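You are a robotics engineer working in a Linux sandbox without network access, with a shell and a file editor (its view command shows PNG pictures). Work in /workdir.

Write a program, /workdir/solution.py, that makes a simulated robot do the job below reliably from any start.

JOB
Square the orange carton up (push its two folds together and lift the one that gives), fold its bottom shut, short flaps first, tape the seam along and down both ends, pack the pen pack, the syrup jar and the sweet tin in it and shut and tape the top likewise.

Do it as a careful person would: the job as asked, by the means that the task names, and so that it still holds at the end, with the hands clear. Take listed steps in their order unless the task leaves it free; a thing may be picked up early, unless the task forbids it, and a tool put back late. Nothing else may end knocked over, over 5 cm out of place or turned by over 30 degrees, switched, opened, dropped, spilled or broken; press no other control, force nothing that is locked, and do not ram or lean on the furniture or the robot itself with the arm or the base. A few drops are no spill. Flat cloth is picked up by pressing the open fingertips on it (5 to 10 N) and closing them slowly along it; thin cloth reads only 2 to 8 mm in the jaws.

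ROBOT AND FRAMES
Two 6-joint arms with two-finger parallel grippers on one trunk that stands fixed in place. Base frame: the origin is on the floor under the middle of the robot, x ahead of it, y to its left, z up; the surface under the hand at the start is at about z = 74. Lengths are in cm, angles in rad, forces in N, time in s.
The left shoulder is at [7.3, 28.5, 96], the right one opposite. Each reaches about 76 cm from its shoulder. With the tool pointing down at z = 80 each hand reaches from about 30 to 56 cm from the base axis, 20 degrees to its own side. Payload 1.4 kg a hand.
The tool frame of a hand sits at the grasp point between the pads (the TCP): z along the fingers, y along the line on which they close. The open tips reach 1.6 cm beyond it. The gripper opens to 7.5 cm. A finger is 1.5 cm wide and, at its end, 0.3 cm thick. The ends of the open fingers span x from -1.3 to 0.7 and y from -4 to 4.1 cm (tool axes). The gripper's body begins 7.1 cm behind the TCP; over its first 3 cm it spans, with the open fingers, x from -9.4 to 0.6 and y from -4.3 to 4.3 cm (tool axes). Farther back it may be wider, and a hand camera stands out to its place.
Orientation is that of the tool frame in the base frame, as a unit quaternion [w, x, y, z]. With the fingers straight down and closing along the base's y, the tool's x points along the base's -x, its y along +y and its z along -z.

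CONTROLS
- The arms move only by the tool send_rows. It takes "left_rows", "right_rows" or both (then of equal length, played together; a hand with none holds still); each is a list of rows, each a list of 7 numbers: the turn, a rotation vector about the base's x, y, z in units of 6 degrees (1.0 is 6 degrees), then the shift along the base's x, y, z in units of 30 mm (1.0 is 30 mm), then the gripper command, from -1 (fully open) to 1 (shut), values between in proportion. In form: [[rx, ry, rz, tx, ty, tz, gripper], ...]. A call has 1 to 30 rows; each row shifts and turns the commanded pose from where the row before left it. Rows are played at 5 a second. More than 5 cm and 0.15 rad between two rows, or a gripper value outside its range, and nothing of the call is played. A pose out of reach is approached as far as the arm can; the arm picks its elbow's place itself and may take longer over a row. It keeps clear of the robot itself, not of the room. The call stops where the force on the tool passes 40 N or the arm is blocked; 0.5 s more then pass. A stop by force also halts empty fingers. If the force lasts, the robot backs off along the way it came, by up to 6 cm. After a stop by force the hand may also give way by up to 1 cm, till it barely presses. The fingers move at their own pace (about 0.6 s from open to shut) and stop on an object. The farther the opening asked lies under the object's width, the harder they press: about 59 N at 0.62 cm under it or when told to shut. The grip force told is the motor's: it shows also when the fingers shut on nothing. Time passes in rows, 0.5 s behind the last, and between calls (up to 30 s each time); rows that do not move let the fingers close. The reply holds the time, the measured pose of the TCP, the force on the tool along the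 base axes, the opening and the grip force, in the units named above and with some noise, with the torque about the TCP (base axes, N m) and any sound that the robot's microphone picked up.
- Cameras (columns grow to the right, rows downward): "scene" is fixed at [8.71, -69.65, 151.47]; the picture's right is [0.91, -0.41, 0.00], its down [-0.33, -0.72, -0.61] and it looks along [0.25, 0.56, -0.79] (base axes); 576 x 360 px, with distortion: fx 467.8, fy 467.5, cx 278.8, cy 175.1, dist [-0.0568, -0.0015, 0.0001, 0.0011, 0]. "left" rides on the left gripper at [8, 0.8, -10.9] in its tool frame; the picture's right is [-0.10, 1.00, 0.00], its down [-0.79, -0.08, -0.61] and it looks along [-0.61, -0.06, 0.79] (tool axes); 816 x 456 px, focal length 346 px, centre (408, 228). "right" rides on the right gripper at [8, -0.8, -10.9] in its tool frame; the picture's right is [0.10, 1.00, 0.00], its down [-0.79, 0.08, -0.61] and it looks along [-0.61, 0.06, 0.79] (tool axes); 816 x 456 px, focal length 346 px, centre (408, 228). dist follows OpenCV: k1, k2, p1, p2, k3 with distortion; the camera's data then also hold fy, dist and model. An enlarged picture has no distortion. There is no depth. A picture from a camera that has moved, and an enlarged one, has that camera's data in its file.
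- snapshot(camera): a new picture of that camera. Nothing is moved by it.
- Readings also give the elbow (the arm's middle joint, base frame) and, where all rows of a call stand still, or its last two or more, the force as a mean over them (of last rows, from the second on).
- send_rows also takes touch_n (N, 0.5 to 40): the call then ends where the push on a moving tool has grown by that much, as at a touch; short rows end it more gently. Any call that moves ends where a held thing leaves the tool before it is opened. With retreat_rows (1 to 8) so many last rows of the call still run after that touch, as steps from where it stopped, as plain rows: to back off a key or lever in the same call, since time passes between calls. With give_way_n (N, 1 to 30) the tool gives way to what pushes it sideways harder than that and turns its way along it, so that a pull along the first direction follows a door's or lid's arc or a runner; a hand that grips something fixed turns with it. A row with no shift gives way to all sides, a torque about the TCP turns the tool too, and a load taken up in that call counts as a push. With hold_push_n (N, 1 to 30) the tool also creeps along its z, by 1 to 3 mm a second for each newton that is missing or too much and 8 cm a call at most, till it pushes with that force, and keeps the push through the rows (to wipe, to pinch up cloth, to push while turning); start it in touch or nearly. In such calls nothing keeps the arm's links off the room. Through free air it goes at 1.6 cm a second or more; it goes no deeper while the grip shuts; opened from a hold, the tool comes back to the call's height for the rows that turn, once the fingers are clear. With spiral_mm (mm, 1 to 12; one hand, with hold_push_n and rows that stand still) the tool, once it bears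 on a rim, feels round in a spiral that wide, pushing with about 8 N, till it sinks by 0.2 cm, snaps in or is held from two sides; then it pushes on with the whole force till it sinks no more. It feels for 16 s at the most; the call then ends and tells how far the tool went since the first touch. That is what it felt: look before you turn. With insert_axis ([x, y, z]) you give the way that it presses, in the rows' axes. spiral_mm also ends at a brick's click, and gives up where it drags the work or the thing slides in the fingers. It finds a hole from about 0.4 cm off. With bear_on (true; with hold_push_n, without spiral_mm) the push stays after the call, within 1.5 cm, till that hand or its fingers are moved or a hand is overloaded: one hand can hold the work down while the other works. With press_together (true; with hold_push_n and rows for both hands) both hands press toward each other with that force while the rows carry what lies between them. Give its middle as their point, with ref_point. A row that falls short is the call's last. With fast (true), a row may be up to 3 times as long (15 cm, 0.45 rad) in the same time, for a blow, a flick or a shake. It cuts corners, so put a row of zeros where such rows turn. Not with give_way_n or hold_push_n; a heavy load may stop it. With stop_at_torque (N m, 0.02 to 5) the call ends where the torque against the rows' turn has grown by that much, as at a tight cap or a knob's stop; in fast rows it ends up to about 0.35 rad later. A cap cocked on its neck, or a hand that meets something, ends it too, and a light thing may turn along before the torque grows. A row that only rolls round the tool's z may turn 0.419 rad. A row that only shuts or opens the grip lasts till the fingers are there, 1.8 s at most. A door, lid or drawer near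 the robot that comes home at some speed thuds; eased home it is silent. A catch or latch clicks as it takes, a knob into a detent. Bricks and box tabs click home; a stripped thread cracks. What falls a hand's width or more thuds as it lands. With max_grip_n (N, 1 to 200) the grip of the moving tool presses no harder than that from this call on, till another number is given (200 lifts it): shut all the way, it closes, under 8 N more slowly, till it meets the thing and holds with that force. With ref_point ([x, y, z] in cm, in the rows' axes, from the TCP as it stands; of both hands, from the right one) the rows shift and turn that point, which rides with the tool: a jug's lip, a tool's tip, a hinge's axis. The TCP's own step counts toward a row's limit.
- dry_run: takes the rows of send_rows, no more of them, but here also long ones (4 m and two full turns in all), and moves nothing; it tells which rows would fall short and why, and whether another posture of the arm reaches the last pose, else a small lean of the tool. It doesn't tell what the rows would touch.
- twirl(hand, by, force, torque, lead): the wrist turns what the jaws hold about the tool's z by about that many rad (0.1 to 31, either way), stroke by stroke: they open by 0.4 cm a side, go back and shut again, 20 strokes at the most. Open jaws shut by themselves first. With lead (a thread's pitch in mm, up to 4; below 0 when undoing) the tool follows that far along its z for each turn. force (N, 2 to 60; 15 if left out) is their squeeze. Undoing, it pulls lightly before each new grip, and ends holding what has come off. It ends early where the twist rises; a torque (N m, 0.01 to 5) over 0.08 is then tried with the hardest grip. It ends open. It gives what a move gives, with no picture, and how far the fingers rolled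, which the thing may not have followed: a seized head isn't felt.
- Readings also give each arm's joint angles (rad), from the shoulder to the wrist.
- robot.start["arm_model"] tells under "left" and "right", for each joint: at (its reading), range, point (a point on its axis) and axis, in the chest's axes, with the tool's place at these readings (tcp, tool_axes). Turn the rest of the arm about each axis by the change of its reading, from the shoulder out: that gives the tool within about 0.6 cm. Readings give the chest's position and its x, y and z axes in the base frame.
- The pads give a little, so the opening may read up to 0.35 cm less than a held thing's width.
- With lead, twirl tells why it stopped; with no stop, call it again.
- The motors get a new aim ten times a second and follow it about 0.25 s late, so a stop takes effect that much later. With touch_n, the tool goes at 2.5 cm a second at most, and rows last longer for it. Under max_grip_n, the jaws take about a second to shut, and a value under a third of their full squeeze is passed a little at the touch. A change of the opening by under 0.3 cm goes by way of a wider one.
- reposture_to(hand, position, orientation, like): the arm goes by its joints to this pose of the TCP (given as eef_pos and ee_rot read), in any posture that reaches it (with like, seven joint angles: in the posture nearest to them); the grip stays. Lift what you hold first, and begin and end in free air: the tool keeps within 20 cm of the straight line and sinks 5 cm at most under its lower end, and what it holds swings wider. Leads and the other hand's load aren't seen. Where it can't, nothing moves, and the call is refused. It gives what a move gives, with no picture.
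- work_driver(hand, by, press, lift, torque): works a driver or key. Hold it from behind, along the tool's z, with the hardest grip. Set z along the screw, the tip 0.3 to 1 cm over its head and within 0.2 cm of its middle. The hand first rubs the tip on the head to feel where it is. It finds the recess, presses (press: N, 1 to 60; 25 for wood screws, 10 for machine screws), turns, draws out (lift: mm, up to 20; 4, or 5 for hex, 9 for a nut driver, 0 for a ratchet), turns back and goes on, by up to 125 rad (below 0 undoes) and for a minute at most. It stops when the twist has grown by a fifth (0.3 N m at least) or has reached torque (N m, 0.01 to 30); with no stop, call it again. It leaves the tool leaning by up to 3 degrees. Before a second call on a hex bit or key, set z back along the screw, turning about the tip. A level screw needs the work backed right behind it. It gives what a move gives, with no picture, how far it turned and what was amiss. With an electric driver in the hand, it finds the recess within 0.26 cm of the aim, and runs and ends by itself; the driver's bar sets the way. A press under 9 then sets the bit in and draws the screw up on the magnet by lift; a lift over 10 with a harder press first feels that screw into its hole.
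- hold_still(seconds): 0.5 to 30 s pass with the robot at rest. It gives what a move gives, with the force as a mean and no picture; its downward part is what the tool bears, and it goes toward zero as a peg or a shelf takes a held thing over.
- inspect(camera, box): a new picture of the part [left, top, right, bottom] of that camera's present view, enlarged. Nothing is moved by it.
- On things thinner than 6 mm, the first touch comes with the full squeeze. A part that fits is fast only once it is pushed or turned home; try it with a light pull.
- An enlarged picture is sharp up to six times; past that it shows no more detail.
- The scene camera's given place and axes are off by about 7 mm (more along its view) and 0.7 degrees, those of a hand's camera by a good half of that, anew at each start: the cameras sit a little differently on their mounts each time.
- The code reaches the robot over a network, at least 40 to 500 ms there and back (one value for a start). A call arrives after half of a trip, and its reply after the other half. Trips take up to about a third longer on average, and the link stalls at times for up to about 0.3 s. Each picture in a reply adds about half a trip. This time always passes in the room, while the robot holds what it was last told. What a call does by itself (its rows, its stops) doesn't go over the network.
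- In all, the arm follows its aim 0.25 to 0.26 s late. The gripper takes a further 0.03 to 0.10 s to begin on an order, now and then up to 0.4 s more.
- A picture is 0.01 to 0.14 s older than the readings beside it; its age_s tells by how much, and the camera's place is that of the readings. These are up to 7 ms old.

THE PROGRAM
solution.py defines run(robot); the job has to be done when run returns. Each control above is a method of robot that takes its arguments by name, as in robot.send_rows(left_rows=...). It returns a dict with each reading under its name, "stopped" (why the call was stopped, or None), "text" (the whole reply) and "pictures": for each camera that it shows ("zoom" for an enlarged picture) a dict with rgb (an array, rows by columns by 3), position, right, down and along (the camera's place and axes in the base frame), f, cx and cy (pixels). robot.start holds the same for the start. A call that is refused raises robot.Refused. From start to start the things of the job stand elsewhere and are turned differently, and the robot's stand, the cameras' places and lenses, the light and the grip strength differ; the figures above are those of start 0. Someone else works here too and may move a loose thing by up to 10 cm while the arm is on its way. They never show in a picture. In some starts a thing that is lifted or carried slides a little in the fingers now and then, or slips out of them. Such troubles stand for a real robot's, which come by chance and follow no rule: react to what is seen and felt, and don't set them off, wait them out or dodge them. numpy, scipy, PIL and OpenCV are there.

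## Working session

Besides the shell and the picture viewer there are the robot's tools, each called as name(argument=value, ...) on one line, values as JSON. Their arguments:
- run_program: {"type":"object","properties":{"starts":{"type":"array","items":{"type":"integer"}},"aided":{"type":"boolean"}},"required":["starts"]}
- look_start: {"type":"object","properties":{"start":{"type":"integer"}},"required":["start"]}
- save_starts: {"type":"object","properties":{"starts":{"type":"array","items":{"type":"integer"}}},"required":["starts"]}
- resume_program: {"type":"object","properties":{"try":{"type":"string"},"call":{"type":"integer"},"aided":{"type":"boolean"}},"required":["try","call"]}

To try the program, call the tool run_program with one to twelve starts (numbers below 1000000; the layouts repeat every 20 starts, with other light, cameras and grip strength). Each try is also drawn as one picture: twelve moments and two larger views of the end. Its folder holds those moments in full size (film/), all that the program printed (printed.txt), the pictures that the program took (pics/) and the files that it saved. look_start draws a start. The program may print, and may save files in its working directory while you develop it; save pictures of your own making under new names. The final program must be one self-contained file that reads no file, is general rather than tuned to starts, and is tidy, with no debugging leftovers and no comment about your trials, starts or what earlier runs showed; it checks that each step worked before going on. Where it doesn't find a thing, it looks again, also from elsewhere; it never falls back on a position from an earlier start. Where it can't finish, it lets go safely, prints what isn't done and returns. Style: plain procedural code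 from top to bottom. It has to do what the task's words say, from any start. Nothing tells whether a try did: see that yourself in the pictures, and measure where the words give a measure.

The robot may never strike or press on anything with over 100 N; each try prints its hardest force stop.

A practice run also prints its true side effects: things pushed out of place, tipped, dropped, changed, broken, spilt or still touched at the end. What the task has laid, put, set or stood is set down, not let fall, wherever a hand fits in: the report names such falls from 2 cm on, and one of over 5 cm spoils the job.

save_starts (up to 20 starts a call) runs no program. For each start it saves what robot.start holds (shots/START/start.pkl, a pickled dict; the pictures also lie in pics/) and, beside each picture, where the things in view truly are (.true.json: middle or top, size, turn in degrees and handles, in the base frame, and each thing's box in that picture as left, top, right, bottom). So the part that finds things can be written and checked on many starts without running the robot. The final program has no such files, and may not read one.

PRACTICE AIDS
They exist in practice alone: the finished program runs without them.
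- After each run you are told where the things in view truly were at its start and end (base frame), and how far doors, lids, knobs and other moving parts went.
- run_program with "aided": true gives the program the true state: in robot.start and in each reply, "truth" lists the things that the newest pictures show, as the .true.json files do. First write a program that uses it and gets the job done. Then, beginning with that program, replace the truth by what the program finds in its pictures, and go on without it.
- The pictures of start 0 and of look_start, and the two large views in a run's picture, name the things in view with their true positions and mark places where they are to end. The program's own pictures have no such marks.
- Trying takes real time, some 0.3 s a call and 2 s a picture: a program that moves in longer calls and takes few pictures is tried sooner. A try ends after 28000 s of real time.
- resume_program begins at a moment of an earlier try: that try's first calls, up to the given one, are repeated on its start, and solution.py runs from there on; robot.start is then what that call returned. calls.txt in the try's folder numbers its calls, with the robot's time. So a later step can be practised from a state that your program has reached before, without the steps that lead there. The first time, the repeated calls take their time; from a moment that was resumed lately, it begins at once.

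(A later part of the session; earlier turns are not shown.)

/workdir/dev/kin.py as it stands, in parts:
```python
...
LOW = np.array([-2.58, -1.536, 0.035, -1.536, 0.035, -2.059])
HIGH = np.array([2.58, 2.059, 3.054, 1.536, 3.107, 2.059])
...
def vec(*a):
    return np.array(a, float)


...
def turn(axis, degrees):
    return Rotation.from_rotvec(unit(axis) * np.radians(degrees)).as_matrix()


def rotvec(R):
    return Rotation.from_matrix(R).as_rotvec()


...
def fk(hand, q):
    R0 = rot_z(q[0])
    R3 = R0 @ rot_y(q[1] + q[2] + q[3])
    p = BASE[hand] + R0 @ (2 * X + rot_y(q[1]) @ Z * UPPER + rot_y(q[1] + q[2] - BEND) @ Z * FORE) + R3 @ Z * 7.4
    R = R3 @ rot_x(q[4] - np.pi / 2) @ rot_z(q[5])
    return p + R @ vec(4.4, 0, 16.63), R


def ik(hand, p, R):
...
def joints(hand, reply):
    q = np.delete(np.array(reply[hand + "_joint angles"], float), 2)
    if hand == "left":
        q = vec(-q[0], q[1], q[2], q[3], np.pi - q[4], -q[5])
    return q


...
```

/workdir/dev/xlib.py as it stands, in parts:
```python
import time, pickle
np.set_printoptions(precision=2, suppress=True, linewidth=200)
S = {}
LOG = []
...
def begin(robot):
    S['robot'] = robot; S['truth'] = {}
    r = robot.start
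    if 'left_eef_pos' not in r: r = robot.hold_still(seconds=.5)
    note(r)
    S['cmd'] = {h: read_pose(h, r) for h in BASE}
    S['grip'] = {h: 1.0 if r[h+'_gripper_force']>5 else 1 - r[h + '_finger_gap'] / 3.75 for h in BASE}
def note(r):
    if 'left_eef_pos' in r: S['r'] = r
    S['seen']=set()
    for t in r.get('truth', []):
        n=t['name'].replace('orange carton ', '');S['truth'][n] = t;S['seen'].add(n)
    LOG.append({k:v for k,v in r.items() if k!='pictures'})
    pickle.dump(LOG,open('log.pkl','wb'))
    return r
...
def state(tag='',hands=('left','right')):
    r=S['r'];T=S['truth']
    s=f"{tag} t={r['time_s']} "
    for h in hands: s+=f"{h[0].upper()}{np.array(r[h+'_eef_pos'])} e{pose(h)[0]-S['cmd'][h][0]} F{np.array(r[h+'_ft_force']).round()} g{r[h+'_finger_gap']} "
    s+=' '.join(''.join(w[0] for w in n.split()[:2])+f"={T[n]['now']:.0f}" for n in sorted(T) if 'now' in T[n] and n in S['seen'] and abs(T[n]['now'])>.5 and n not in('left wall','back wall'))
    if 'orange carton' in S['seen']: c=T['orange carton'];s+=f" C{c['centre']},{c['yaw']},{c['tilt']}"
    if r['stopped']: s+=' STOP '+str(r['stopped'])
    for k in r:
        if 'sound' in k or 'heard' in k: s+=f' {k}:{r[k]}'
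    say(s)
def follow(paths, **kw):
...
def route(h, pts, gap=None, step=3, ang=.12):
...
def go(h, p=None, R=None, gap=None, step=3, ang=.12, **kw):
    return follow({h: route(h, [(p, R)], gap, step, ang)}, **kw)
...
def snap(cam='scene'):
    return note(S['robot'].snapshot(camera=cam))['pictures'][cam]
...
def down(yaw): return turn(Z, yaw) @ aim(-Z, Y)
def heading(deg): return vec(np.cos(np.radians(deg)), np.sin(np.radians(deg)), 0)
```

```bash
cd /workdir; ./lg; ./sheet - 2
```

```text
above t=3.6 L[30.82  9.32 82.15] e[0.04 0.29 0.15] F[-5.  5.  0.] g0.0 R[ 40.54 -30.36  82.1 ] e[-0.03 -0.09  0.1 ] F[-1. -1. -0.] g0.0 rw=2 C[33.8, -3.1, 74.2],-76.0,0
low t=5.0 L[31.02  8.91 78.4 ] e[ 0.24 -0.12  0.4 ] F[ 4. -2.  0.] g0.0 R[ 40.54 -30.35  82.1 ] e[-0.03 -0.08  0.1 ] F[-2.  1. -0.] g0.0 rw=2 C[33.8, -3.1, 74.2],-76.0,0
dn t=5.9 L[31.01  8.95 77.82] e[ 0.23 -0.08  0.32] F[-0.  0.  0.] g0.0 rw=2 C[33.8, -3.1, 74.2],-76.0,0
dn t=6.7 L[31.   9.  77.4] e[ 0.22 -0.03  0.4 ] F[-0. -0.  1.] g0.0 rw=2 C[33.8, -3.1, 74.2],-76.0,0
dn t=7.6 L[30.97  8.93 76.8 ] e[ 0.19 -0.1   0.3 ] F[-0.  0.  1.] g0.0 rw=2 C[33.8, -3.1, 74.2],-76.0,0
dn t=8.4 L[30.96  8.93 76.22] e[ 0.18 -0.1   0.22] F[-1.  1.  0.] g0.0 rw=2 C[33.8, -3.1, 74.2],-76.0,0
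dn t=9.2 L[30.98  8.91 75.76] e[ 0.2  -0.12  0.26] F[ 0. -0.  1.] g0.0 rw=2 C[33.8, -3.1, 74.2],-76.0,0
dn t=10.1 L[30.99  8.92 75.71] e[ 0.21 -0.11  0.71] F[-0.  1.  4.] g0.0 rw=2 C[33.8, -3.1, 74.2],-76.0,0
dn t=10.9 L[31.02  8.91 75.66] e[ 0.24 -0.12  1.16] F[-3.  3.  8.] g0.0 rw=2 C[33.8, -3.1, 74.2],-76.0,0
stay t=11.7 L[31.01  8.91 75.67] e[ 0.23 -0.12  1.17] F[-2.  2.  8.] g0.0 rw=2 C[33.8, -3.1, 74.2],-76.0,0
stay t=12.6 L[31.01  8.91 75.67] e[ 0.23 -0.12  1.17] F[-3.  3.  9.] g0.0 rw=2 C[33.8, -3.1, 74.2],-76.0,0
up t=13.6 L[31.01  8.88 75.73] e[ 0.23 -0.15  0.73] F[0. 1. 2.] g0.0 rw=2 C[33.8, -3.1, 74.2],-76.0,0
up t=14.4 L[31.01  8.9  75.75] e[ 0.23 -0.13  0.25] F[ 1. -1.  1.] g0.0 rw=2 C[33.8, -3.1, 74.2],-76.0,0
up t=15.2 L[30.89  8.99 75.83] e[ 0.11 -0.04 -0.17] F[ 5. -2. -3.] g0.0 rw=2 C[33.8, -3.1, 74.2],-76.0,0
low t=16.7 L[30.88  8.96 75.8 ] e[ 0.1  -0.07 -0.2 ] F[ 2. -1. -1.] g0.0 R[ 40.75 -30.41  78.17] e[ 0.18 -0.14  0.17] F[-1.  0.  4.] g0.0 rw=2 C[33.8, -3.1, 74.2],-76.0,0
dn t=17.5 R[ 40.72 -30.31  77.65] e[ 0.15 -0.04  0.15] F[1. 1. 1.] g0.0 rw=2 C[33.8, -3.1, 74.2],-76.0,0
dn t=18.4 R[ 40.71 -30.35  77.21] e[ 0.14 -0.08  0.21] F[-2. -0.  1.] g0.0 rw=2 C[33.8, -3.1, 74.2],-76.0,0
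dn t=19.2 R[ 40.72 -30.34  76.67] e[ 0.15 -0.07  0.17] F[ 1. -0.  1.] g0.0 rw=2 C[33.8, -3.1, 74.2],-76.0,0
dn t=20.0 R[ 40.72 -30.32  76.25] e[ 0.15 -0.05  0.25] F[-0.  1.  1.] g0.0 rw=2 C[33.8, -3.1, 74.2],-76.0,0
dn t=20.9 R[ 40.7  -30.35  75.74] e[ 0.13 -0.08  0.24] F[-2.  1.  0.] g0.0 rw=2 C[33.8, -3.1, 74.2],-76.0,0
dn t=21.7 R[ 40.72 -30.36  75.53] e[ 0.15 -0.09  0.53] F[-2.  0.  3.] g0.0 rw=2 C[33.8, -3.1, 74.2],-76.0,0
dn t=22.5 R[ 40.73 -30.28  75.48] e[ 0.16 -0.01  0.98] F[2. 0. 5.] g0.0 rw=2 C[33.8, -3.1, 74.2],-76.0,0
stay t=23.4 R[ 40.7  -30.31  75.46] e[ 0.13 -0.04  0.96] F[-1. -1.  6.] g0.0 rw=2 C[33.8, -3.1, 74.2],-76.0,0
stay t=24.2 R[ 40.7  -30.31  75.46] e[ 0.13 -0.04  0.96] F[-1. -0.  6.] g0.0 rw=2 C[33.8, -3.1, 74.2],-76.0,0
up t=25.2 R[ 40.69 -30.33  75.51] e[ 0.12 -0.06  0.51] F[ 0. -1.  3.] g0.0 rw=2 C[33.8, -3.1, 74.2],-76.0,0
up t=26.0 R[ 40.67 -30.31  75.55] e[ 0.1  -0.04  0.05] F[0. 0. 0.] g0.0 rw=2 C[33.8, -3.1, 74.2],-76.0,0
up t=26.9 R[ 40.46 -30.31  75.65] e[-0.11 -0.04 -0.35] F[ 1. -0. -1.] g0.0 rw=2 C[33.8, -3.1, 74.2],-76.0,0
29 26.9 s send_rows
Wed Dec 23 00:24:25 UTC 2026
/workdir/runs/005_start18 2
```

View /workdir/v/a.png

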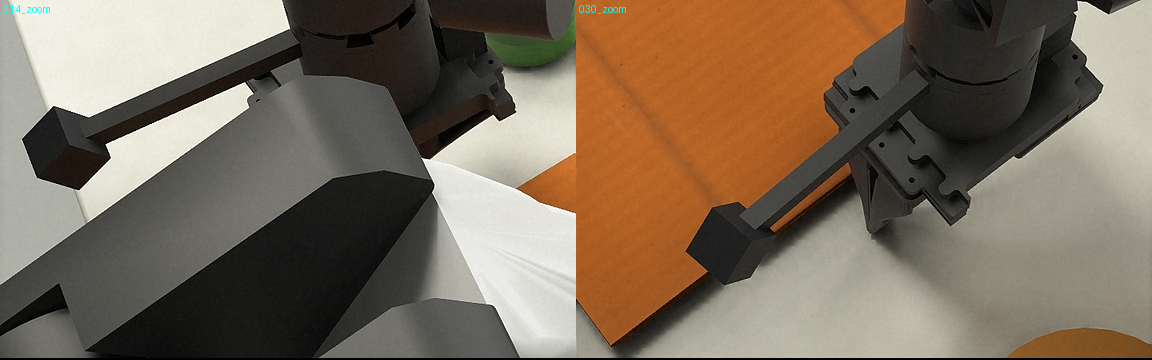

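```bash
cd /workdir; python3 - <<'E'
s=open('dev/xlib.py').read()
s=s.replace("    LOG.append({k:v for k,v in r.items() if k!='pictures'})","    LOG.append({k:v for k,v in r.items() if k!='pictures'}|{'S':{k:(dict(v) if isinstance(v,dict) else v) for k,v in S.items() if k not in('robot','r','scene')}|{'r':{k:v for k,v in S['r'].items() if k not in('pictures','truth','text','arm_model')},'scene':{k:v for k,v in S['scene'].items() if k!='rgb'}}})")
s=s.replace("""    r = robot.start
    if 'left_eef_pos' not in r: r = robot.hold_still(seconds=.5)
""","""    r = robot.start
    if RESUME:
        import base64
        S.update(pickle.loads(base64.b64decode(RESUME)));note(r);return
    S['scene']=r['pictures']['scene'];S['n']=-1
""").replace("    S['seen']=set()\n","    S['seen']=set();S['n']+=1\n").replace("""s=f"{tag} t={r['time_s']} \"""","""s=f"{S['n']} {tag} \"""")
open('dev/xlib.py','w').write(s)
E
cat > mk <<'E'
#!/usr/bin/env python3
# mk [run call]: experiment from stdin -> solution.py
import sys,glob,pickle,base64,ast
res=''
if len(sys.argv)>2:
    f=glob.glob('/workdir/runs/%03d_*/**/log.pkl'%int(sys.argv[1]),recursive=True)[0]
    e=[x for x in pickle.load(open(f,'rb')) if x['S']['n']==int(sys.argv[2])][-1]
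    res=base64.b64encode(pickle.dumps(e['S'])).decode()
s=open('/workdir/dev/kin.py').read()+'\nRESUME=%r\n'%res+open('/workdir/dev/xlib.py').read()+sys.stdin.read()
ast.parse(s);open('/workdir/solution.py','w').write(s)
E
./mk <<'E'
def run(robot):
    begin(robot)
    T=S['truth'];c=T['orange carton'];u=heading(c['yaw']);C=np.array(c['centre']);C[2]=74
    yaw=c['yaw']+90;v=heading(yaw)
    lf=C-u*10.5;rf=C+u*25.5
    RL=turn(v,-45)@down(yaw);RR=turn(v,25)@down(yaw)
    tl=lambda p:p-RL[:,2]*1.6
    tr=lambda p:p-RR[:,2]*1.6
    follow({'left':route('left',[(tl(lf-u*2+Z*6),RL)],gap=0),'right':route('right',[(tr(rf+u*2+Z*6),RR)],gap=0)});state('above')
    follow({'left':route('left',[(tl(lf-u*2-Z*.3),RL)],step=1),'right':route('right',[(tr(rf+u*2-Z*.2),RR)],step=1)});state('down')
    follow({'left':route('left',[(tl(lf+u*.5-Z*.3),RL)],step=.5),'right':route('right',[(tr(rf-u*1-Z*.0),RR)],step=.5)});state('in')
    snap('right');snap('left')
    P=C+u*10.5
    def arc(a,r): return P+r*(u*np.cos(np.radians(a))+Z*np.sin(np.radians(a)))
    for a,r in((4,13.5),(10,13),(20,12),(40,11),(70,10),(90,10),(30,11),(110,10),(50,11)):
        go('right',tr(arc(a,r)),step=.7);state(f'a{a}')
        if a in(20,90):snap()
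    snap();snap('left')
E
```

```text
(no output)
```

run_program(starts=[18], aided=true)

```text
start 18: the program ran to its end; ended at 31 s after 18 calls; force stops 1, the hardest at 40 N; side effects: kit carton left is still touched; picture: runs/006_start18/film.png
truly, at the start (base frame, cm): orange carton middle [33.8, -3.1, 74.2], turned -76.0 degrees; pen pack middle [52.5, 2.1, 75.1], turned -57.0 degrees; orange carton inside top [29.0, -4.3, 81.8], turned -76.0 degrees; syrup jar middle [55.7, 31.8, 75.9], turned -92.0 degrees; sweet tin middle [44.6, 18.7, 75.4], turned 117.0 degrees; orange carton back wall middle [37.5, -17.7, 75.1], turned to 178.0 degrees (shut 90.0, open 0.0); orange carton back bottom flap middle [28.4, -20.0, 75.1], turned to 0.0 degrees (shut 90.0, open 0.0); orange carton front bottom flap middle [24.7, -5.4, 74.2], turned to 0.0 degrees (shut 90.0, open 0.0); orange carton left wall middle [33.1, -0.2, 74.8], turned to 2.0 degrees (shut 90.0, open 0.0); orange carton left bottom flap middle [24.3, -2.4, 74.8], turned to 0.0 degrees (shut 90.0, open 0.0); orange carton right wall middle [38.2, -20.6, 74.4], turned to 2.0 degrees (shut 90.0, open 0.0); orange carton right bottom flap middle [29.5, -22.8, 74.4], turned to -0.0 degrees (shut 90.0, open 0.0); orange carton back top flap middle [46.6, -15.4, 75.1], turned to 0.0 degrees (shut 90.0, open 0.0); orange carton front top flap middle [42.9, -0.8, 74.2], turned to 0.0 degrees (shut 90.0, open 0.0); orange carton left top flap middle [41.8, 2.0, 74.8], turned to 0.0 degrees (shut 90.0, open 0.0); orange carton right top flap middle [46.9, -18.4, 74.4], turned to -0.0 degrees (shut 90.0, open 0.0)
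truly, at the end (base frame, cm): orange carton middle [33.6, -1.7, 74.2], turned -76.0 degrees; pen pack middle [52.5, 2.1, 75.1], turned -57.0 degrees; orange carton inside top [28.7, -3.0, 81.8], turned -76.0 degrees; syrup jar middle [55.7, 31.8, 75.9], turned -92.0 degrees; sweet tin middle [44.6, 18.7, 75.4], turned 117.0 degrees; orange carton left wall middle [32.8, 1.2, 74.8], turned to 2.0 degrees (shut 90.0, open 0.0); orange carton right wall middle [37.9, -19.2, 74.4], turned to 2.0 degrees (shut 90.0, open 0.0); orange carton back wall middle [37.2, -16.3, 75.1], turned to 178.0 degrees (shut 90.0, open 0.0); orange carton left top flap middle [41.5, 3.4, 74.8], turned to 0.0 degrees (shut 90.0, open 0.0); orange carton left bottom flap middle [24.1, -1.0, 74.8], turned to 0.0 degrees (shut 90.0, open 0.0); orange carton right top flap middle [46.7, -17.0, 74.4], turned to -0.0 degrees (shut 90.0, open 0.0); orange carton right bottom flap middle [29.2, -21.4, 74.4], turned to -0.0 degrees (shut 90.0, open 0.0); orange carton back top flap middle [46.3, -14.0, 75.1], turned to 0.0 degrees (shut 90.0, open 0.0); orange carton back bottom flap middle [28.1, -18.6, 75.1], turned to 0.0 degrees (shut 90.0, open 0.0); orange carton front top flap middle [42.7, 0.5, 74.2], turned to 0.0 degrees (shut 90.0, open 0.0); orange carton front bottom flap middle [24.5, -4.0, 74.2], turned to 0.0 degrees (shut 90.0, open 0.0)
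truly, parts that move: orange carton back wall turns from 90 (shut) to 0 (open) degrees: 178 at the start, 178 to 178 on the way, 178 at the end; orange carton back bottom flap turns from 90 (shut) to 0 (open) degrees: 0 at the start, 0 to 0 on the way, 0 at the end; orange carton front bottom flap turns from 90 (shut) to 0 (open) degrees: 0 at the start, 0 to 0 on the way, 0 at the end; orange carton left wall turns from 90 (shut) to 0 (open) degrees: 2 at the start, 2 to 2 on the way, 2 at the end; orange carton left bottom flap turns from 90 (shut) to 0 (open) degrees: 0 at the start, 0 to 0 on the way, 0 at the end; orange carton right wall turns from 90 (shut) to 0 (open) degrees: 2 at the start, 2 to 2 on the way, 2 at the end; orange carton right bottom flap turns from 90 (shut) to 0 (open) degrees: -0 at the start, -0 to -0 on the way, -0 at the end; orange carton back top flap turns from 90 (shut) to 0 (open) degrees: 0 at the start, 0 to 0 on the way, 0 at the end
```

```bash
cd /workdir; ./lg; ./sheet - 3
```

```text
1 above L[30.86 10.34 81.3 ] e[0.36 0.21 0.17] F[-1.  2.  2.] g0.0 R[ 40.79 -30.54  81.48] e[ 0.17 -0.1   0.03] F[-3. -0. -0.] g0.0 rw=2 C[33.8, -3.1, 74.2],-76.0,0
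2 down L[30.63 10.21 75.53] e[0.13 0.08 0.7 ] F[-0.  3.  8.] g0.0 R[ 40.78 -30.57  75.49] e[ 0.16 -0.13  0.24] F[-2.  1.  2.] g0.0 rw=2 C[33.8, -3.1, 74.2],-76.0,0
STOP stopped in row 4 (left hand): the force on the tool passed its limit at 40 N (the readings are from after the stop); the commanded pose is now the measured one
3 in L[30.96  9.55 75.91] e[0. 0. 0.] F[1. 1. 0.] g0.0 R[ 40.69 -30.1   75.49] e[0. 0. 0.] F[-1. -0.  0.] g0.0 rw=2 C[33.8, -3.1, 74.2],-76.0,0 STOP stopped in row 4 (left hand): the force on the tool passed its limit at 40 N (the readings are from after the stop); the commanded pose is now the measured one
6 a4 L[30.94  9.58 75.8 ] e[-0.02  0.03 -0.11] F[0. 1. 1.] g0.0 R[ 39.81 -27.26  76.14] e[ 0.05 -0.25 -0.25] F[ 3. -1. -1.] g0.0 rw=2 C[33.5, -1.8, 74.2],-76.0,0
7 a10 L[30.94  9.59 75.79] e[-0.02  0.04 -0.12] F[-0. -0.  2.] g0.0 R[ 39.74 -26.53  77.39] e[ 0.14 -0.16 -0.32] F[ 2. -1. -1.] g0.0 rw=2 C[33.6, -1.7, 74.2],-76.0,0
8 a20 L[30.94  9.59 75.79] e[-0.02  0.04 -0.12] F[-1.  0.  1.] g0.0 R[ 39.4  -25.17  79.23] e[ 0.17 -0.28 -0.32] F[-1. -0. -1.] g0.0 rw=2 C[33.6, -1.7, 74.2],-76.0,0
10 a40 L[30.94  9.59 75.79] e[-0.02  0.04 -0.12] F[-1. -0.  0.] g0.0 R[ 38.69 -22.35  82.25] e[ 0.15 -0.23 -0.27] F[ 3. -1. -1.] g0.0 rw=2 C[33.6, -1.7, 74.2],-76.0,0
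11 a70 L[30.94  9.59 75.78] e[-0.02  0.04 -0.13] F[-0.  2.  1.] g0.0 R[ 37.46 -17.54  84.46] e[ 0.13 -0.28 -0.39] F[ 2. -0. -1.] g0.0 rw=2 C[33.6, -1.7, 74.2],-76.0,0
12 a90 L[30.93  9.59 75.78] e[-0.03  0.04 -0.13] F[-1. -1.  1.] g0.0 R[ 36.68 -14.23  85.19] e[ 0.18 -0.29 -0.26] F[ 1. -0. -2.] g0.0 rw=2 C[33.6, -1.7, 74.2],-76.0,0
14 a30 L[30.93  9.59 75.77] e[-0.03  0.04 -0.14] F[-0. -0.  0.] g0.0 R[ 38.76 -23.26  81.12] e[-0.05 -0.07  0.17] F[-6.  1.  1.] g0.0 rw=2 C[33.6, -1.7, 74.2],-76.0,0
15 a110 L[30.92  9.6  75.76] e[-0.04  0.05 -0.15] F[-1. -0.  1.] g0.0 R[ 35.39 -10.78  84.43] e[-0.29 -0.15 -0.42] F[-1. -1. -2.] g0.0 rw=2 C[33.6, -1.7, 74.2],-76.0,0
16 a50 L[30.92  9.6  75.75] e[-0.04  0.05 -0.16] F[0. 0. 1.] g0.0 R[ 38.26 -20.88  83.8 ] e[ 0.05 -0.08 -0.08] F[-2.  1.  0.] g0.0 rw=2 C[33.6, -1.7, 74.2],-76.0,0
18 30.5 s snapshot
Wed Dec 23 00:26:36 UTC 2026
/workdir/runs/006_start18 6
```

View /workdir/v/a.png

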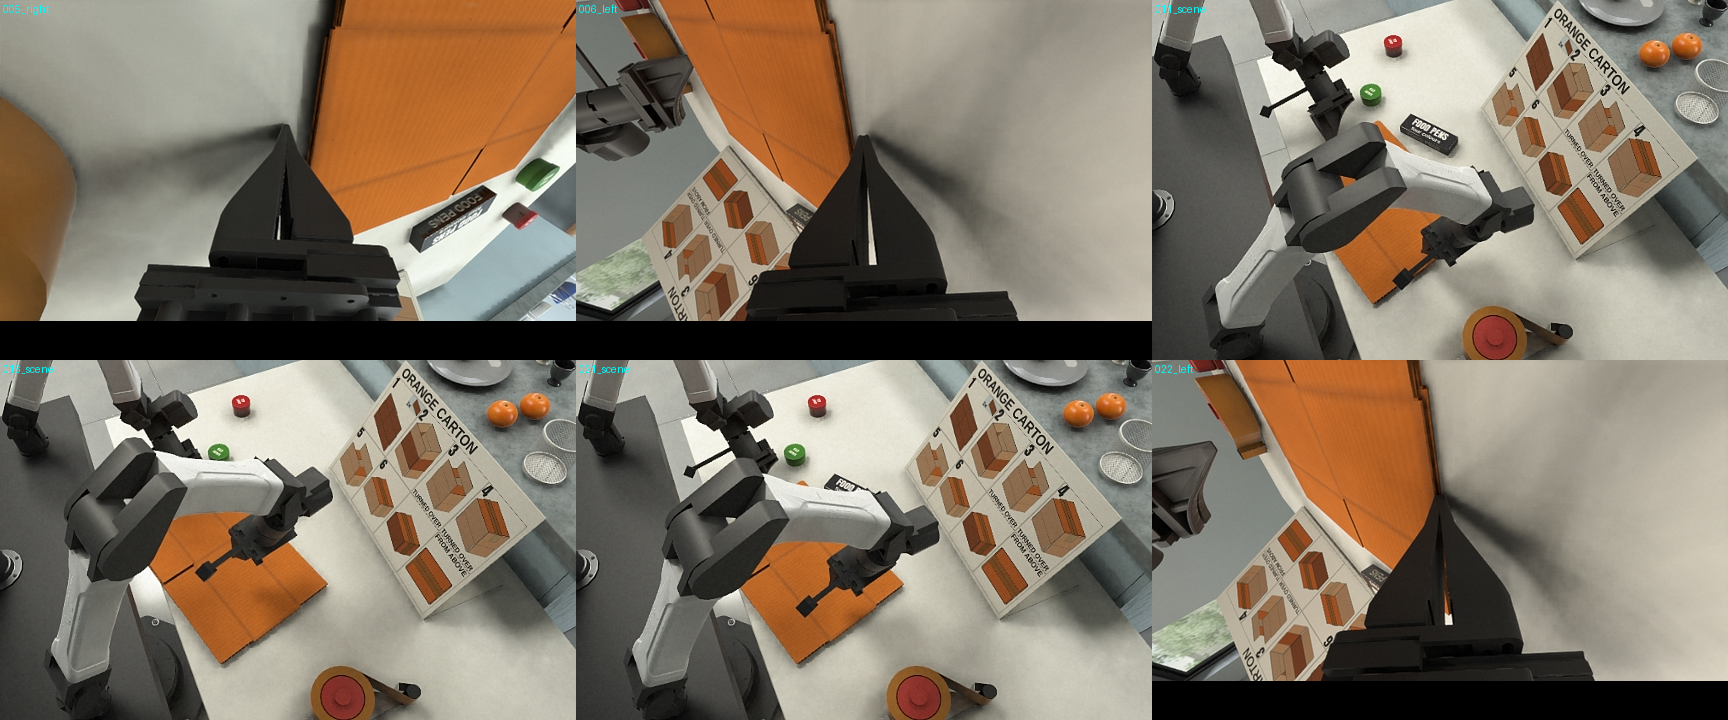

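```bash
cd /workdir; sed -i "s/    if r\['stopped'\]: s+=' STOP '+str(r\['stopped'\])/    pass/" dev/xlib.py; sed -i 's/precision=2/precision=1/' dev/xlib.py
./mk <<'E'
def run(robot):
    begin(robot)
    T=S['truth'];c=T['orange carton'];u=heading(c['yaw']);C=np.array(c['centre']);C[2]=74
    yaw=c['yaw']+90;v=heading(yaw)
    lf=C-u*10.5;rf=C+u*25.5
    RL=turn(v,-45)@down(yaw);RR=turn(v,25)@down(yaw)
    tl=lambda p:p-RL[:,2]*1.6
    tr=lambda p:p-RR[:,2]*1.6
    follow({'left':route('left',[(tl(lf-u*1+Z*6),RL)],gap=0),'right':route('right',[(tr(rf+u*1.5+Z*6),RR)],gap=0)});state('above')
    follow({'left':route('left',[(tl(lf-u*1-Z*.0),RL)],step=1),'right':route('right',[(tr(rf+u*1.5+Z*.1),RR)],step=1)});state('down')
    go('right',tr(rf-u*1.8+Z*.15),step=.5);state('in')
    P=C+u*9.7
    def arc(a,r): return P+r*(u*np.cos(np.radians(a))+Z*np.sin(np.radians(a)))
    for a,r in((4,13.5),(10,13),(20,12),(40,11),(70,10),(90,10),(30,11),(110,10),(50,11)):
        go('right',tr(arc(a,r)),step=.7);state(f'a{a}')
        if a in(10,90):snap('right')
    snap();snap('left')
E
```

```text
(no output)
```

run_program(starts=[18], aided=true)

```text
start 18: the program ran to its end; ended at 30 s after 16 calls; force stops 0; side effects: kit carton is still touched; kit carton right is still touched; picture: runs/007_start18/film.png
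truly, at the start (base frame, cm): orange carton middle [33.8, -3.1, 74.2], turned -76.0 degrees; pen pack middle [52.5, 2.1, 75.1], turned -57.0 degrees; orange carton inside top [29.0, -4.3, 81.8], turned -76.0 degrees; syrup jar middle [55.7, 31.8, 75.9], turned -92.0 degrees; sweet tin middle [44.6, 18.7, 75.4], turned 117.0 degrees; orange carton back wall middle [37.5, -17.7, 75.1], turned to 178.0 degrees (shut 90.0, open 0.0); orange carton back bottom flap middle [28.4, -20.0, 75.1], turned to 0.0 degrees (shut 90.0, open 0.0); orange carton front bottom flap middle [24.7, -5.4, 74.2], turned to 0.0 degrees (shut 90.0, open 0.0); orange carton left wall middle [33.1, -0.2, 74.8], turned to 2.0 degrees (shut 90.0, open 0.0); orange carton left bottom flap middle [24.3, -2.4, 74.8], turned to 0.0 degrees (shut 90.0, open 0.0); orange carton right wall middle [38.2, -20.6, 74.4], turned to 2.0 degrees (shut 90.0, open 0.0); orange carton right bottom flap middle [29.5, -22.8, 74.4], turned to -0.0 degrees (shut 90.0, open 0.0); orange carton back top flap middle [46.6, -15.4, 75.1], turned to 0.0 degrees (shut 90.0, open 0.0); orange carton front top flap middle [42.9, -0.8, 74.2], turned to 0.0 degrees (shut 90.0, open 0.0); orange carton left top flap middle [41.8, 2.0, 74.8], turned to 0.0 degrees (shut 90.0, open 0.0); orange carton right top flap middle [46.9, -18.4, 74.4], turned to -0.0 degrees (shut 90.0, open 0.0)
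truly, at the end (base frame, cm): orange carton middle [33.2, -0.5, 76.4], turned -74.0 degrees; pen pack middle [52.5, 2.1, 75.1], turned -57.0 degrees; orange carton inside top [28.0, -0.4, 83.9], turned -74.0 degrees; syrup jar middle [55.7, 31.8, 75.9], turned -92.0 degrees; sweet tin middle [44.6, 18.7, 75.4], turned 117.0 degrees; orange carton right wall middle [38.1, -17.4, 80.4], turned to 2.0 degrees (shut 90.0, open 0.0); orange carton left wall middle [32.3, 2.4, 76.4], turned to 2.0 degrees (shut 90.0, open 0.0); orange carton back wall middle [37.2, -14.4, 80.4], turned to 178.0 degrees (shut 90.0, open 0.0); orange carton left bottom flap middle [23.7, -0.1, 76.4], turned to 0.0 degrees (shut 90.0, open 0.0); orange carton right bottom flap middle [29.4, -19.9, 80.4], turned to -0.0 degrees (shut 90.0, open 0.0); orange carton left top flap middle [41.0, 4.9, 76.4], turned to 0.0 degrees (shut 90.0, open 0.0); orange carton front bottom flap middle [24.2, -3.2, 76.4], turned to 0.1 degrees (shut 90.0, open 0.0); orange carton back top flap middle [46.2, -11.8, 80.4], turned to 0.0 degrees (shut 90.0, open 0.0); orange carton back bottom flap middle [28.2, -17.0, 80.5], turned to 0.0 degrees (shut 90.0, open 0.0); red tape gun middle [40.1, -46.3, 76.9], turned 9.0 degrees; leaflet middle [76.0, -16.7, 87.3], turned -92.0 degrees
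truly, parts that move: orange carton back wall turns from 90 (shut) to 0 (open) degrees: 178 at the start, 178 to 178 on the way, 178 at the end; orange carton back bottom flap turns from 90 (shut) to 0 (open) degrees: 0 at the start, 0 to 0 on the way, 0 at the end; orange carton front bottom flap turns from 90 (shut) to 0 (open) degrees: 0 at the start, 0 to 0.1 on the way, 0.1 at the end; orange carton left wall turns from 90 (shut) to 0 (open) degrees: 2 at the start, 2 to 2 on the way, 2 at the end; orange carton left bottom flap turns from 90 (shut) to 0 (open) degrees: 0 at the start, 0 to 0 on the way, 0 at the end; orange carton right wall turns from 90 (shut) to 0 (open) degrees: 2 at the start, 2 to 2 on the way, 2 at the end; orange carton right bottom flap turns from 90 (shut) to 0 (open) degrees: -0 at the start, -0 to -0 on the way, -0 at the end; orange carton back top flap turns from 90 (shut) to 0 (open) degrees: 0 at the start, 0 to 0 on the way, 0 at the end
```

```bash
cd /workdir; ./lg; ./sheet - 2
```

```text
1 above L[31.   9.3 81.4] e[0.3 0.2 0.2] F[-0.  2.  3.] g0.0 R[ 40.6 -30.1  81.5] e[ 0.1 -0.2  0.1] F[-3.  0. -1.] g0.0 rw=2 C[33.8, -3.1, 74.2],-76.0,0
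2 down L[30.7  9.2 75.6] e[-0.   0.   0.4] F[-1.  2.  5.] g0.0 R[ 40.7 -30.1  75.8] e[ 0.2 -0.1  0.2] F[-1.  0.  2.] g0.0 rw=2 C[33.8, -3.1, 74.2],-76.0,0
3 in L[30.7  9.2 75.6] e[-0.   0.   0.4] F[-1.  2.  6.] g0.0 R[ 39.9 -27.3  75.5] e[ 0.2 -0.6 -0.1] F[ 0. -3.  0.] g0.0 rw=2 C[33.6, -2.0, 74.2],-76.0,0
4 a4 L[30.7  9.2 75.6] e[-0.   0.   0.4] F[-2.  2.  6.] g0.0 R[ 40.  -27.2  76. ] e[ 0.4 -1.  -0.4] F[ 4. -3. -2.] g0.0 rw=2 C[33.6, -2.0, 74.3],-76.0,1
5 a10 L[30.7  9.2 75.6] e[-0.   0.   0.4] F[-1.  3.  6.] g0.0 R[ 40.4 -27.   77.2] e[ 1.  -1.4 -0.5] F[ 5. -5. -3.] g0.0 rw=2 C[33.7, -2.0, 74.6],-75.0,2
7 a20 L[30.7  9.2 75.6] e[-0.   0.   0.4] F[-2.  3.  6.] g0.0 R[ 40.6 -26.7  78.9] e[ 1.5 -2.6 -0.6] F[ 4. -7. -0.] g0.0 rw=2 C[33.8, -1.9, 75.1],-75.0,5
8 a40 L[30.5  9.5 75.6] e[-0.3  0.4  0.4] F[-1.  7.  7.] g0.0 R[ 40.9 -25.4  81.8] e[ 2.5 -4.  -0.7] F[  9. -13.   0.] g0.0 rw=2 C[33.9, -1.2, 76.0],-74.0,10
9 a70 L[30.2  9.9 75.5] e[-0.5  0.7  0.4] F[-1. 14. 10.] g0.0 R[ 41.7 -23.6  84.3] e[ 4.5 -7.1 -0.5] F[  6. -18.   3.] g0.0 rw=2 C[34.1, -0.6, 76.7],-72.0,14
10 a90 L[30.  10.2 75.6] e[-0.7  1.   0.4] F[-1. 16. 11.] g0.0 R[ 42.7 -22.2  85.1] e[ 6.4 -9.  -0.3] F[  7. -23.   5.] g0.0 rw=2 C[34.3, -0.1, 76.9],-69.0,15
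12 a30 L[29.8  9.9 75.6] e[-0.9  0.8  0.4] F[-3. 11. 11.] g0.0 R[ 40.  -25.4  80.4] e[ 1.4 -3.  -0.6] F[-7. -5.  2.] g0.0 rw=2 C[33.5, -0.9, 75.6],-75.0,8
13 a110 L[29.2 10.5 75.6] e[-1.5  1.4  0.4] F[-2. 19. 15.] g0.0 R[ 44.4 -20.4  85. ] e[  9.  -10.6   0.1] F[  7. -26.   7.] g0.0 rw=2 C[34.5, 0.7, 76.9],-65.0,15
14 a50 L[29.3 10.  75.6] e[-1.4  0.8  0.4] F[-4. 11. 11.] g0.0 R[ 40.  -24.4  83.2] e[ 2.  -4.4 -0.7] F[-1. -9.  2.] g0.0 rw=2 C[33.2, -0.5, 76.4],-74.0,12
16 29.9 s snapshot
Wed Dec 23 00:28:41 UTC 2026
/workdir/runs/007_start18 4
```

View /workdir/v/a.png

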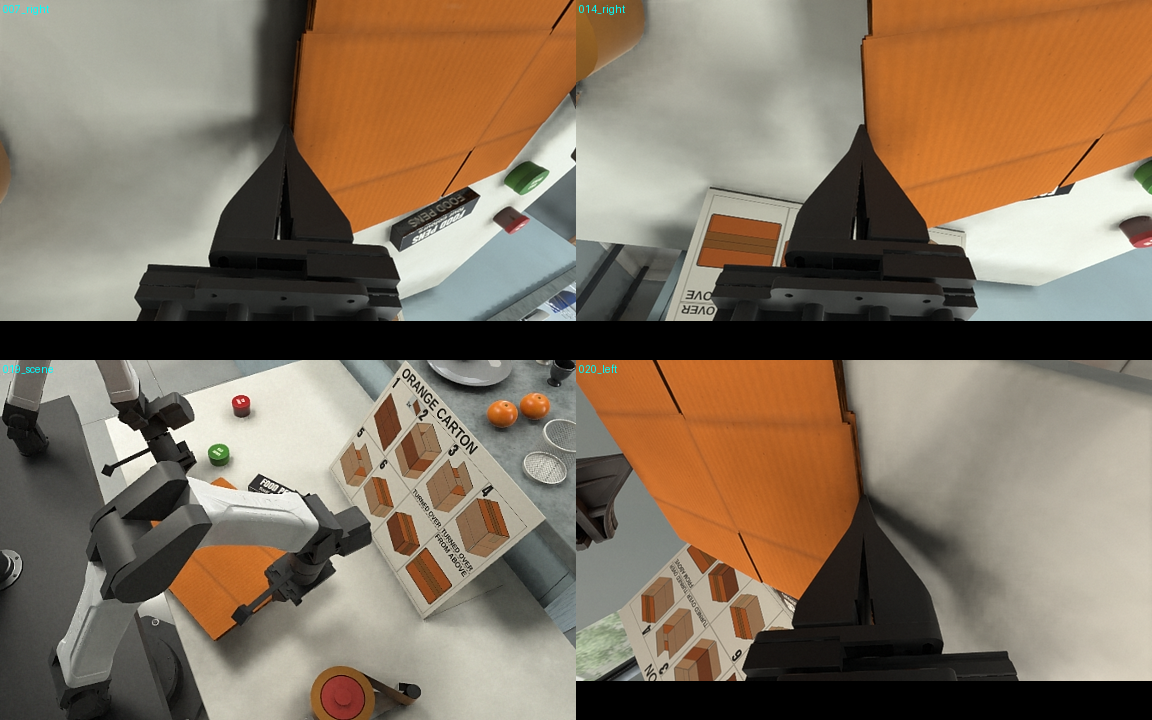

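```bash
cd /workdir; cat >> dev/kin.py <<'E'


def jacobian(hand, q):
    p, R = fk(hand, q)
    columns = []
    for step in np.eye(6) * 1e-4:
        p1, R1 = fk(hand, q + step)
        columns.append(np.r_[p1 - p, rotvec(R1 @ R.T)] * 1e4)
    return np.column_stack(columns)
E
cat > dev/t.py <<'E'
from kin import *
import pickle,glob
np.set_printoptions(precision=3,suppress=True,linewidth=150)
L=pickle.load(open(glob.glob('../runs/007*/**/log.pkl',recursive=True)[0],'rb'))
for h in('left','right'):
  for r in L[6:]:
    if 'time_s' not in r: continue
    q=joints(h,r);qc=ik(h,*r['S']['cmd'][h]);J=jacobian(h,q)
    tau=-J.T@np.r_[np.array(r[h+'_ft_force'])/100,r[h+'_ft_torque']]
    print(qc-q,tau.round(2),(tau/(qc-q)).round(0))
E
cd dev; python3 t.py
```

```text
[-0.003  0.017 -0.006 -0.007 -0.008  0.   ] [-0.42  1.21 -0.22 -0.05 -0.45  0.04] [164.  71.  36.   7.  59. 112.]
[-0.017  0.017 -0.006 -0.031 -0.018  0.002] [-1.71  1.41 -0.35 -0.14 -0.1   0.02] [103.  83.  56.   5.   6.  10.]
[-0.031  0.017 -0.011 -0.044 -0.029  0.002] [-3.2   1.8  -0.78 -0.29  0.17 -0.1 ] [105. 105.  69.   7.  -6. -41.]
[-0.039  0.021 -0.015 -0.061 -0.032  0.002] [-3.69  1.85 -0.93 -0.35  0.29 -0.12] [ 96.  87.  61.   6.  -9. -49.]
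[-0.029  0.021 -0.015 -0.058 -0.032  0.002] [-2.1   1.62 -1.13 -0.56 -0.37  0.06] [74. 77. 74. 10. 12. 25.]
[-0.048  0.026 -0.022 -0.099 -0.043  0.002] [-4.14  2.54 -1.13 -0.53  0.07 -0.1 ] [ 87.  97.  51.   5.  -2. -41.]
[-0.027  0.026 -0.024 -0.073 -0.034  0.   ] [-1.73  1.26 -1.82 -0.89 -0.58  0.08] [ 65.  48.  75.  12.  17. 216.]
[ 0.033 -0.004  0.015  0.039 -0.079  0.033] [ 2.58  0.74  1.58  1.03 -1.02  0.4 ] [  77. -201.  108.   26.   13.   12.]
[ 0.052 -0.001  0.021  0.057 -0.137  0.051] [ 4.73  1.25  3.08  2.05 -1.97  0.73] [   92. -1823.   145.    36.    14.    14.]
[ 0.089  0.014  0.03   0.069 -0.268  0.089] [ 6.52  1.51  2.01  0.92 -2.91  0.93] [ 73. 111.  66.  13.  11.  10.]
[ 0.113  0.021  0.036  0.083 -0.361  0.115] [ 8.76  2.03  2.07  0.71 -4.06  1.25] [77. 98. 57.  9. 11. 11.]
[ 0.023  0.009  0.005  0.038 -0.138  0.024] [ 1.36 -0.26 -2.02 -1.6  -0.92  0.08] [  58.  -28. -387.  -42.    7.    3.]
[ 0.138  0.033  0.039  0.118 -0.446  0.133] [10.58  2.68  1.92  0.16 -4.71  1.4 ] [77. 81. 49.  1. 11. 11.]
[ 0.036  0.016  0.004  0.047 -0.201  0.038] [ 3.05  0.32 -0.25 -0.4  -1.77  0.36] [ 86.  19. -57.  -9.   9.  10.]
```

```bash
cd /workdir; cat >> dev/kin.py <<'E'


STIFF = vec(80, 80, 80, 10, 10, 10) * 100


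def bearing(hand, p, R, force, at=None):
    """The pose to command so that the soft arm stands at (p, R) and pushes with that force at that point."""
    q = ik(hand, p, R)
    moment = np.zeros(3) if at is None else np.cross(at - p, force)
    p0, R0 = fk(hand, q)
    p1, R1 = fk(hand, np.clip(q + jacobian(hand, q).T @ np.r_[force, moment] / STIFF, LOW, HIGH))
    return p + p1 - p0, R1 @ R0.T @ R
E
./mk <<'E'
def run(robot):
    begin(robot)
    for aL,aR in((0,0),(15,0),(15,15),(30,0)):
        T=S['truth'];c=T['orange carton'];u=heading(c['yaw']);C=np.array(c['centre']);C[2]=74
        yaw=c['yaw']+90;v=heading(yaw)
        lf=C-u*10.5;rf=C+u*25.5
        RL=turn(v,-aL)@down(yaw);RR=turn(v,aR)@down(yaw)
        tl=lambda p,F=0:bearing('left',p-RL[:,2]*1.6,RL,u*F,p)
        tr=lambda p,F=0:bearing('right',p-RR[:,2]*1.6,RR,-u*F,p)
        def both(a,b,F=0,step=1):
            return follow({'left':route('left',[tl(a,F)],gap=0,step=step,ang=step*.04),'right':route('right',[tr(b,F)],gap=0,step=step,ang=step*.04)})
        both(lf-u*1.5+Z*5,rf+u*1.5+Z*5,step=3)
        both(lf-u*1.5+Z*.0,rf+u*1.5+Z*.1);state('down')
        for F in(3,10,18,26,33):
            r=both(lf-u*.5+Z*.1,rf+u*.5+Z*.2,F);state(f'{aL} {aR} F{F}')
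            if T['right wall']['now']>4 or r['stopped']:break
        if T['right wall']['now']<4 and not r['stopped']:
            both(lf-u*.5+Z*.1,rf+u*.5+Z*1.5,F);state('lift')
        robot.inspect(camera='right',box=[340,140,476,216]);robot.inspect(camera='left',box=[340,140,476,216]);S['n']+=2
        if T['right wall']['now']>4: return
        both(lf-u*.5+Z*.2,rf+u*.5+Z*.3)
        both(lf-u*1.5+Z*.5,rf+u*1.5+Z*.5)
        both(lf-u*1.5+Z*5,rf+u*1.5+Z*5)
E
```

```text
(no output)
```

run_program(starts=[18], aided=true)

```text
start 18: the program ran to its end; ended at 68 s after 47 calls; force stops 1, the hardest at 40 N; side effects: none; picture: runs/008_start18/film.png
truly, at the start (base frame, cm): orange carton middle [33.8, -3.1, 74.2], turned -76.0 degrees; pen pack middle [52.5, 2.1, 75.1], turned -57.0 degrees; orange carton inside top [29.0, -4.3, 81.8], turned -76.0 degrees; syrup jar middle [55.7, 31.8, 75.9], turned -92.0 degrees; sweet tin middle [44.6, 18.7, 75.4], turned 117.0 degrees; orange carton back wall middle [37.5, -17.7, 75.1], turned to 178.0 degrees (shut 90.0, open 0.0); orange carton back bottom flap middle [28.4, -20.0, 75.1], turned to 0.0 degrees (shut 90.0, open 0.0); orange carton front bottom flap middle [24.7, -5.4, 74.2], turned to 0.0 degrees (shut 90.0, open 0.0); orange carton left wall middle [33.1, -0.2, 74.8], turned to 2.0 degrees (shut 90.0, open 0.0); orange carton left bottom flap middle [24.3, -2.4, 74.8], turned to 0.0 degrees (shut 90.0, open 0.0); orange carton right wall middle [38.2, -20.6, 74.4], turned to 2.0 degrees (shut 90.0, open 0.0); orange carton right bottom flap middle [29.5, -22.8, 74.4], turned to -0.0 degrees (shut 90.0, open 0.0); orange carton back top flap middle [46.6, -15.4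, 75.1], turned to 0.0 degrees (shut 90.0, open 0.0); orange carton front top flap middle [42.9, -0.8, 74.2], turned to 0.0 degrees (shut 90.0, open 0.0); orange carton left top flap middle [41.8, 2.0, 74.8], turned to 0.0 degrees (shut 90.0, open 0.0); orange carton right top flap middle [46.9, -18.4, 74.4], turned to -0.0 degrees (shut 90.0, open 0.0)
truly, at the end (base frame, cm): orange carton middle [36.1, -15.0, 74.2], turned -88.0 degrees; pen pack middle [52.5, 2.1, 75.1], turned -57.0 degrees; orange carton inside top [31.2, -15.1, 81.8], turned -88.0 degrees; syrup jar middle [55.7, 31.8, 75.9], turned -92.0 degrees; sweet tin middle [44.6, 18.7, 75.4], turned 117.0 degrees; orange carton back wall middle [36.6, -30.0, 75.1], turned to 178.0 degrees (shut 90.0, open 0.0); orange carton right wall middle [36.7, -33.0, 74.4], turned to 2.0 degrees (shut 90.0, open 0.0); orange carton back top flap middle [46.0, -29.7, 75.1], turned to -0.1 degrees (shut 90.0, open 0.0); orange carton back bottom flap middle [27.2, -30.3, 75.1], turned to -0.7 degrees (shut 90.0, open 0.0); red tape gun middle [40.2, -46.9, 76.9], turned 8.0 degrees; orange carton front top flap middle [45.5, -14.7, 74.2], turned to 0.0 degrees (shut 90.0, open 0.0); orange carton left wall middle [36.0, -12.0, 74.8], turned to 2.0 degrees (shut 90.0, open 0.0); orange carton left bottom flap middle [27.0, -12.3, 74.8], turned to 0.1 degrees (shut 90.0, open 0.0); orange carton front bottom flap middle [26.8, -15.3, 74.2], turned to 0.3 degrees (shut 90.0, open 0.0); orange carton left top flap middle [45.0, -11.7, 74.8], turned to 0.2 degrees (shut 90.0, open 0.0); leaflet middle [76.0, -16.7, 87.3], turned -92.0 degrees
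truly, parts that move: orange carton back wall turns from 90 (shut) to 0 (open) degrees: 178 at the start, 178 to 178 on the way, 178 at the end; orange carton back bottom flap turns from 90 (shut) to 0 (open) degrees: 0 at the start, -1.8 to 0 on the way, -0.7 at the end; orange carton front bottom flap turns from 90 (shut) to 0 (open) degrees: 0 at the start, 0 to 0.3 on the way, 0.3 at the end; orange carton left wall turns from 90 (shut) to 0 (open) degrees: 2 at the start, 2 to 2 on the way, 2 at the end; orange carton left bottom flap turns from 90 (shut) to 0 (open) degrees: 0 at the start, 0 to 0.1 on the way, 0.1 at the end; orange carton right wall turns from 90 (shut) to 0 (open) degrees: 2 at the start, 2 to 2 on the way, 2 at the end; orange carton right bottom flap turns from 90 (shut) to 0 (open) degrees: -0 at the start, -0 to 2.1 on the way, 0.8 at the end; orange carton back top flap turns from 90 (shut) to 0 (open) degrees: 0 at the start, -0.1 to 0 on the way, -0.1 at the end
```

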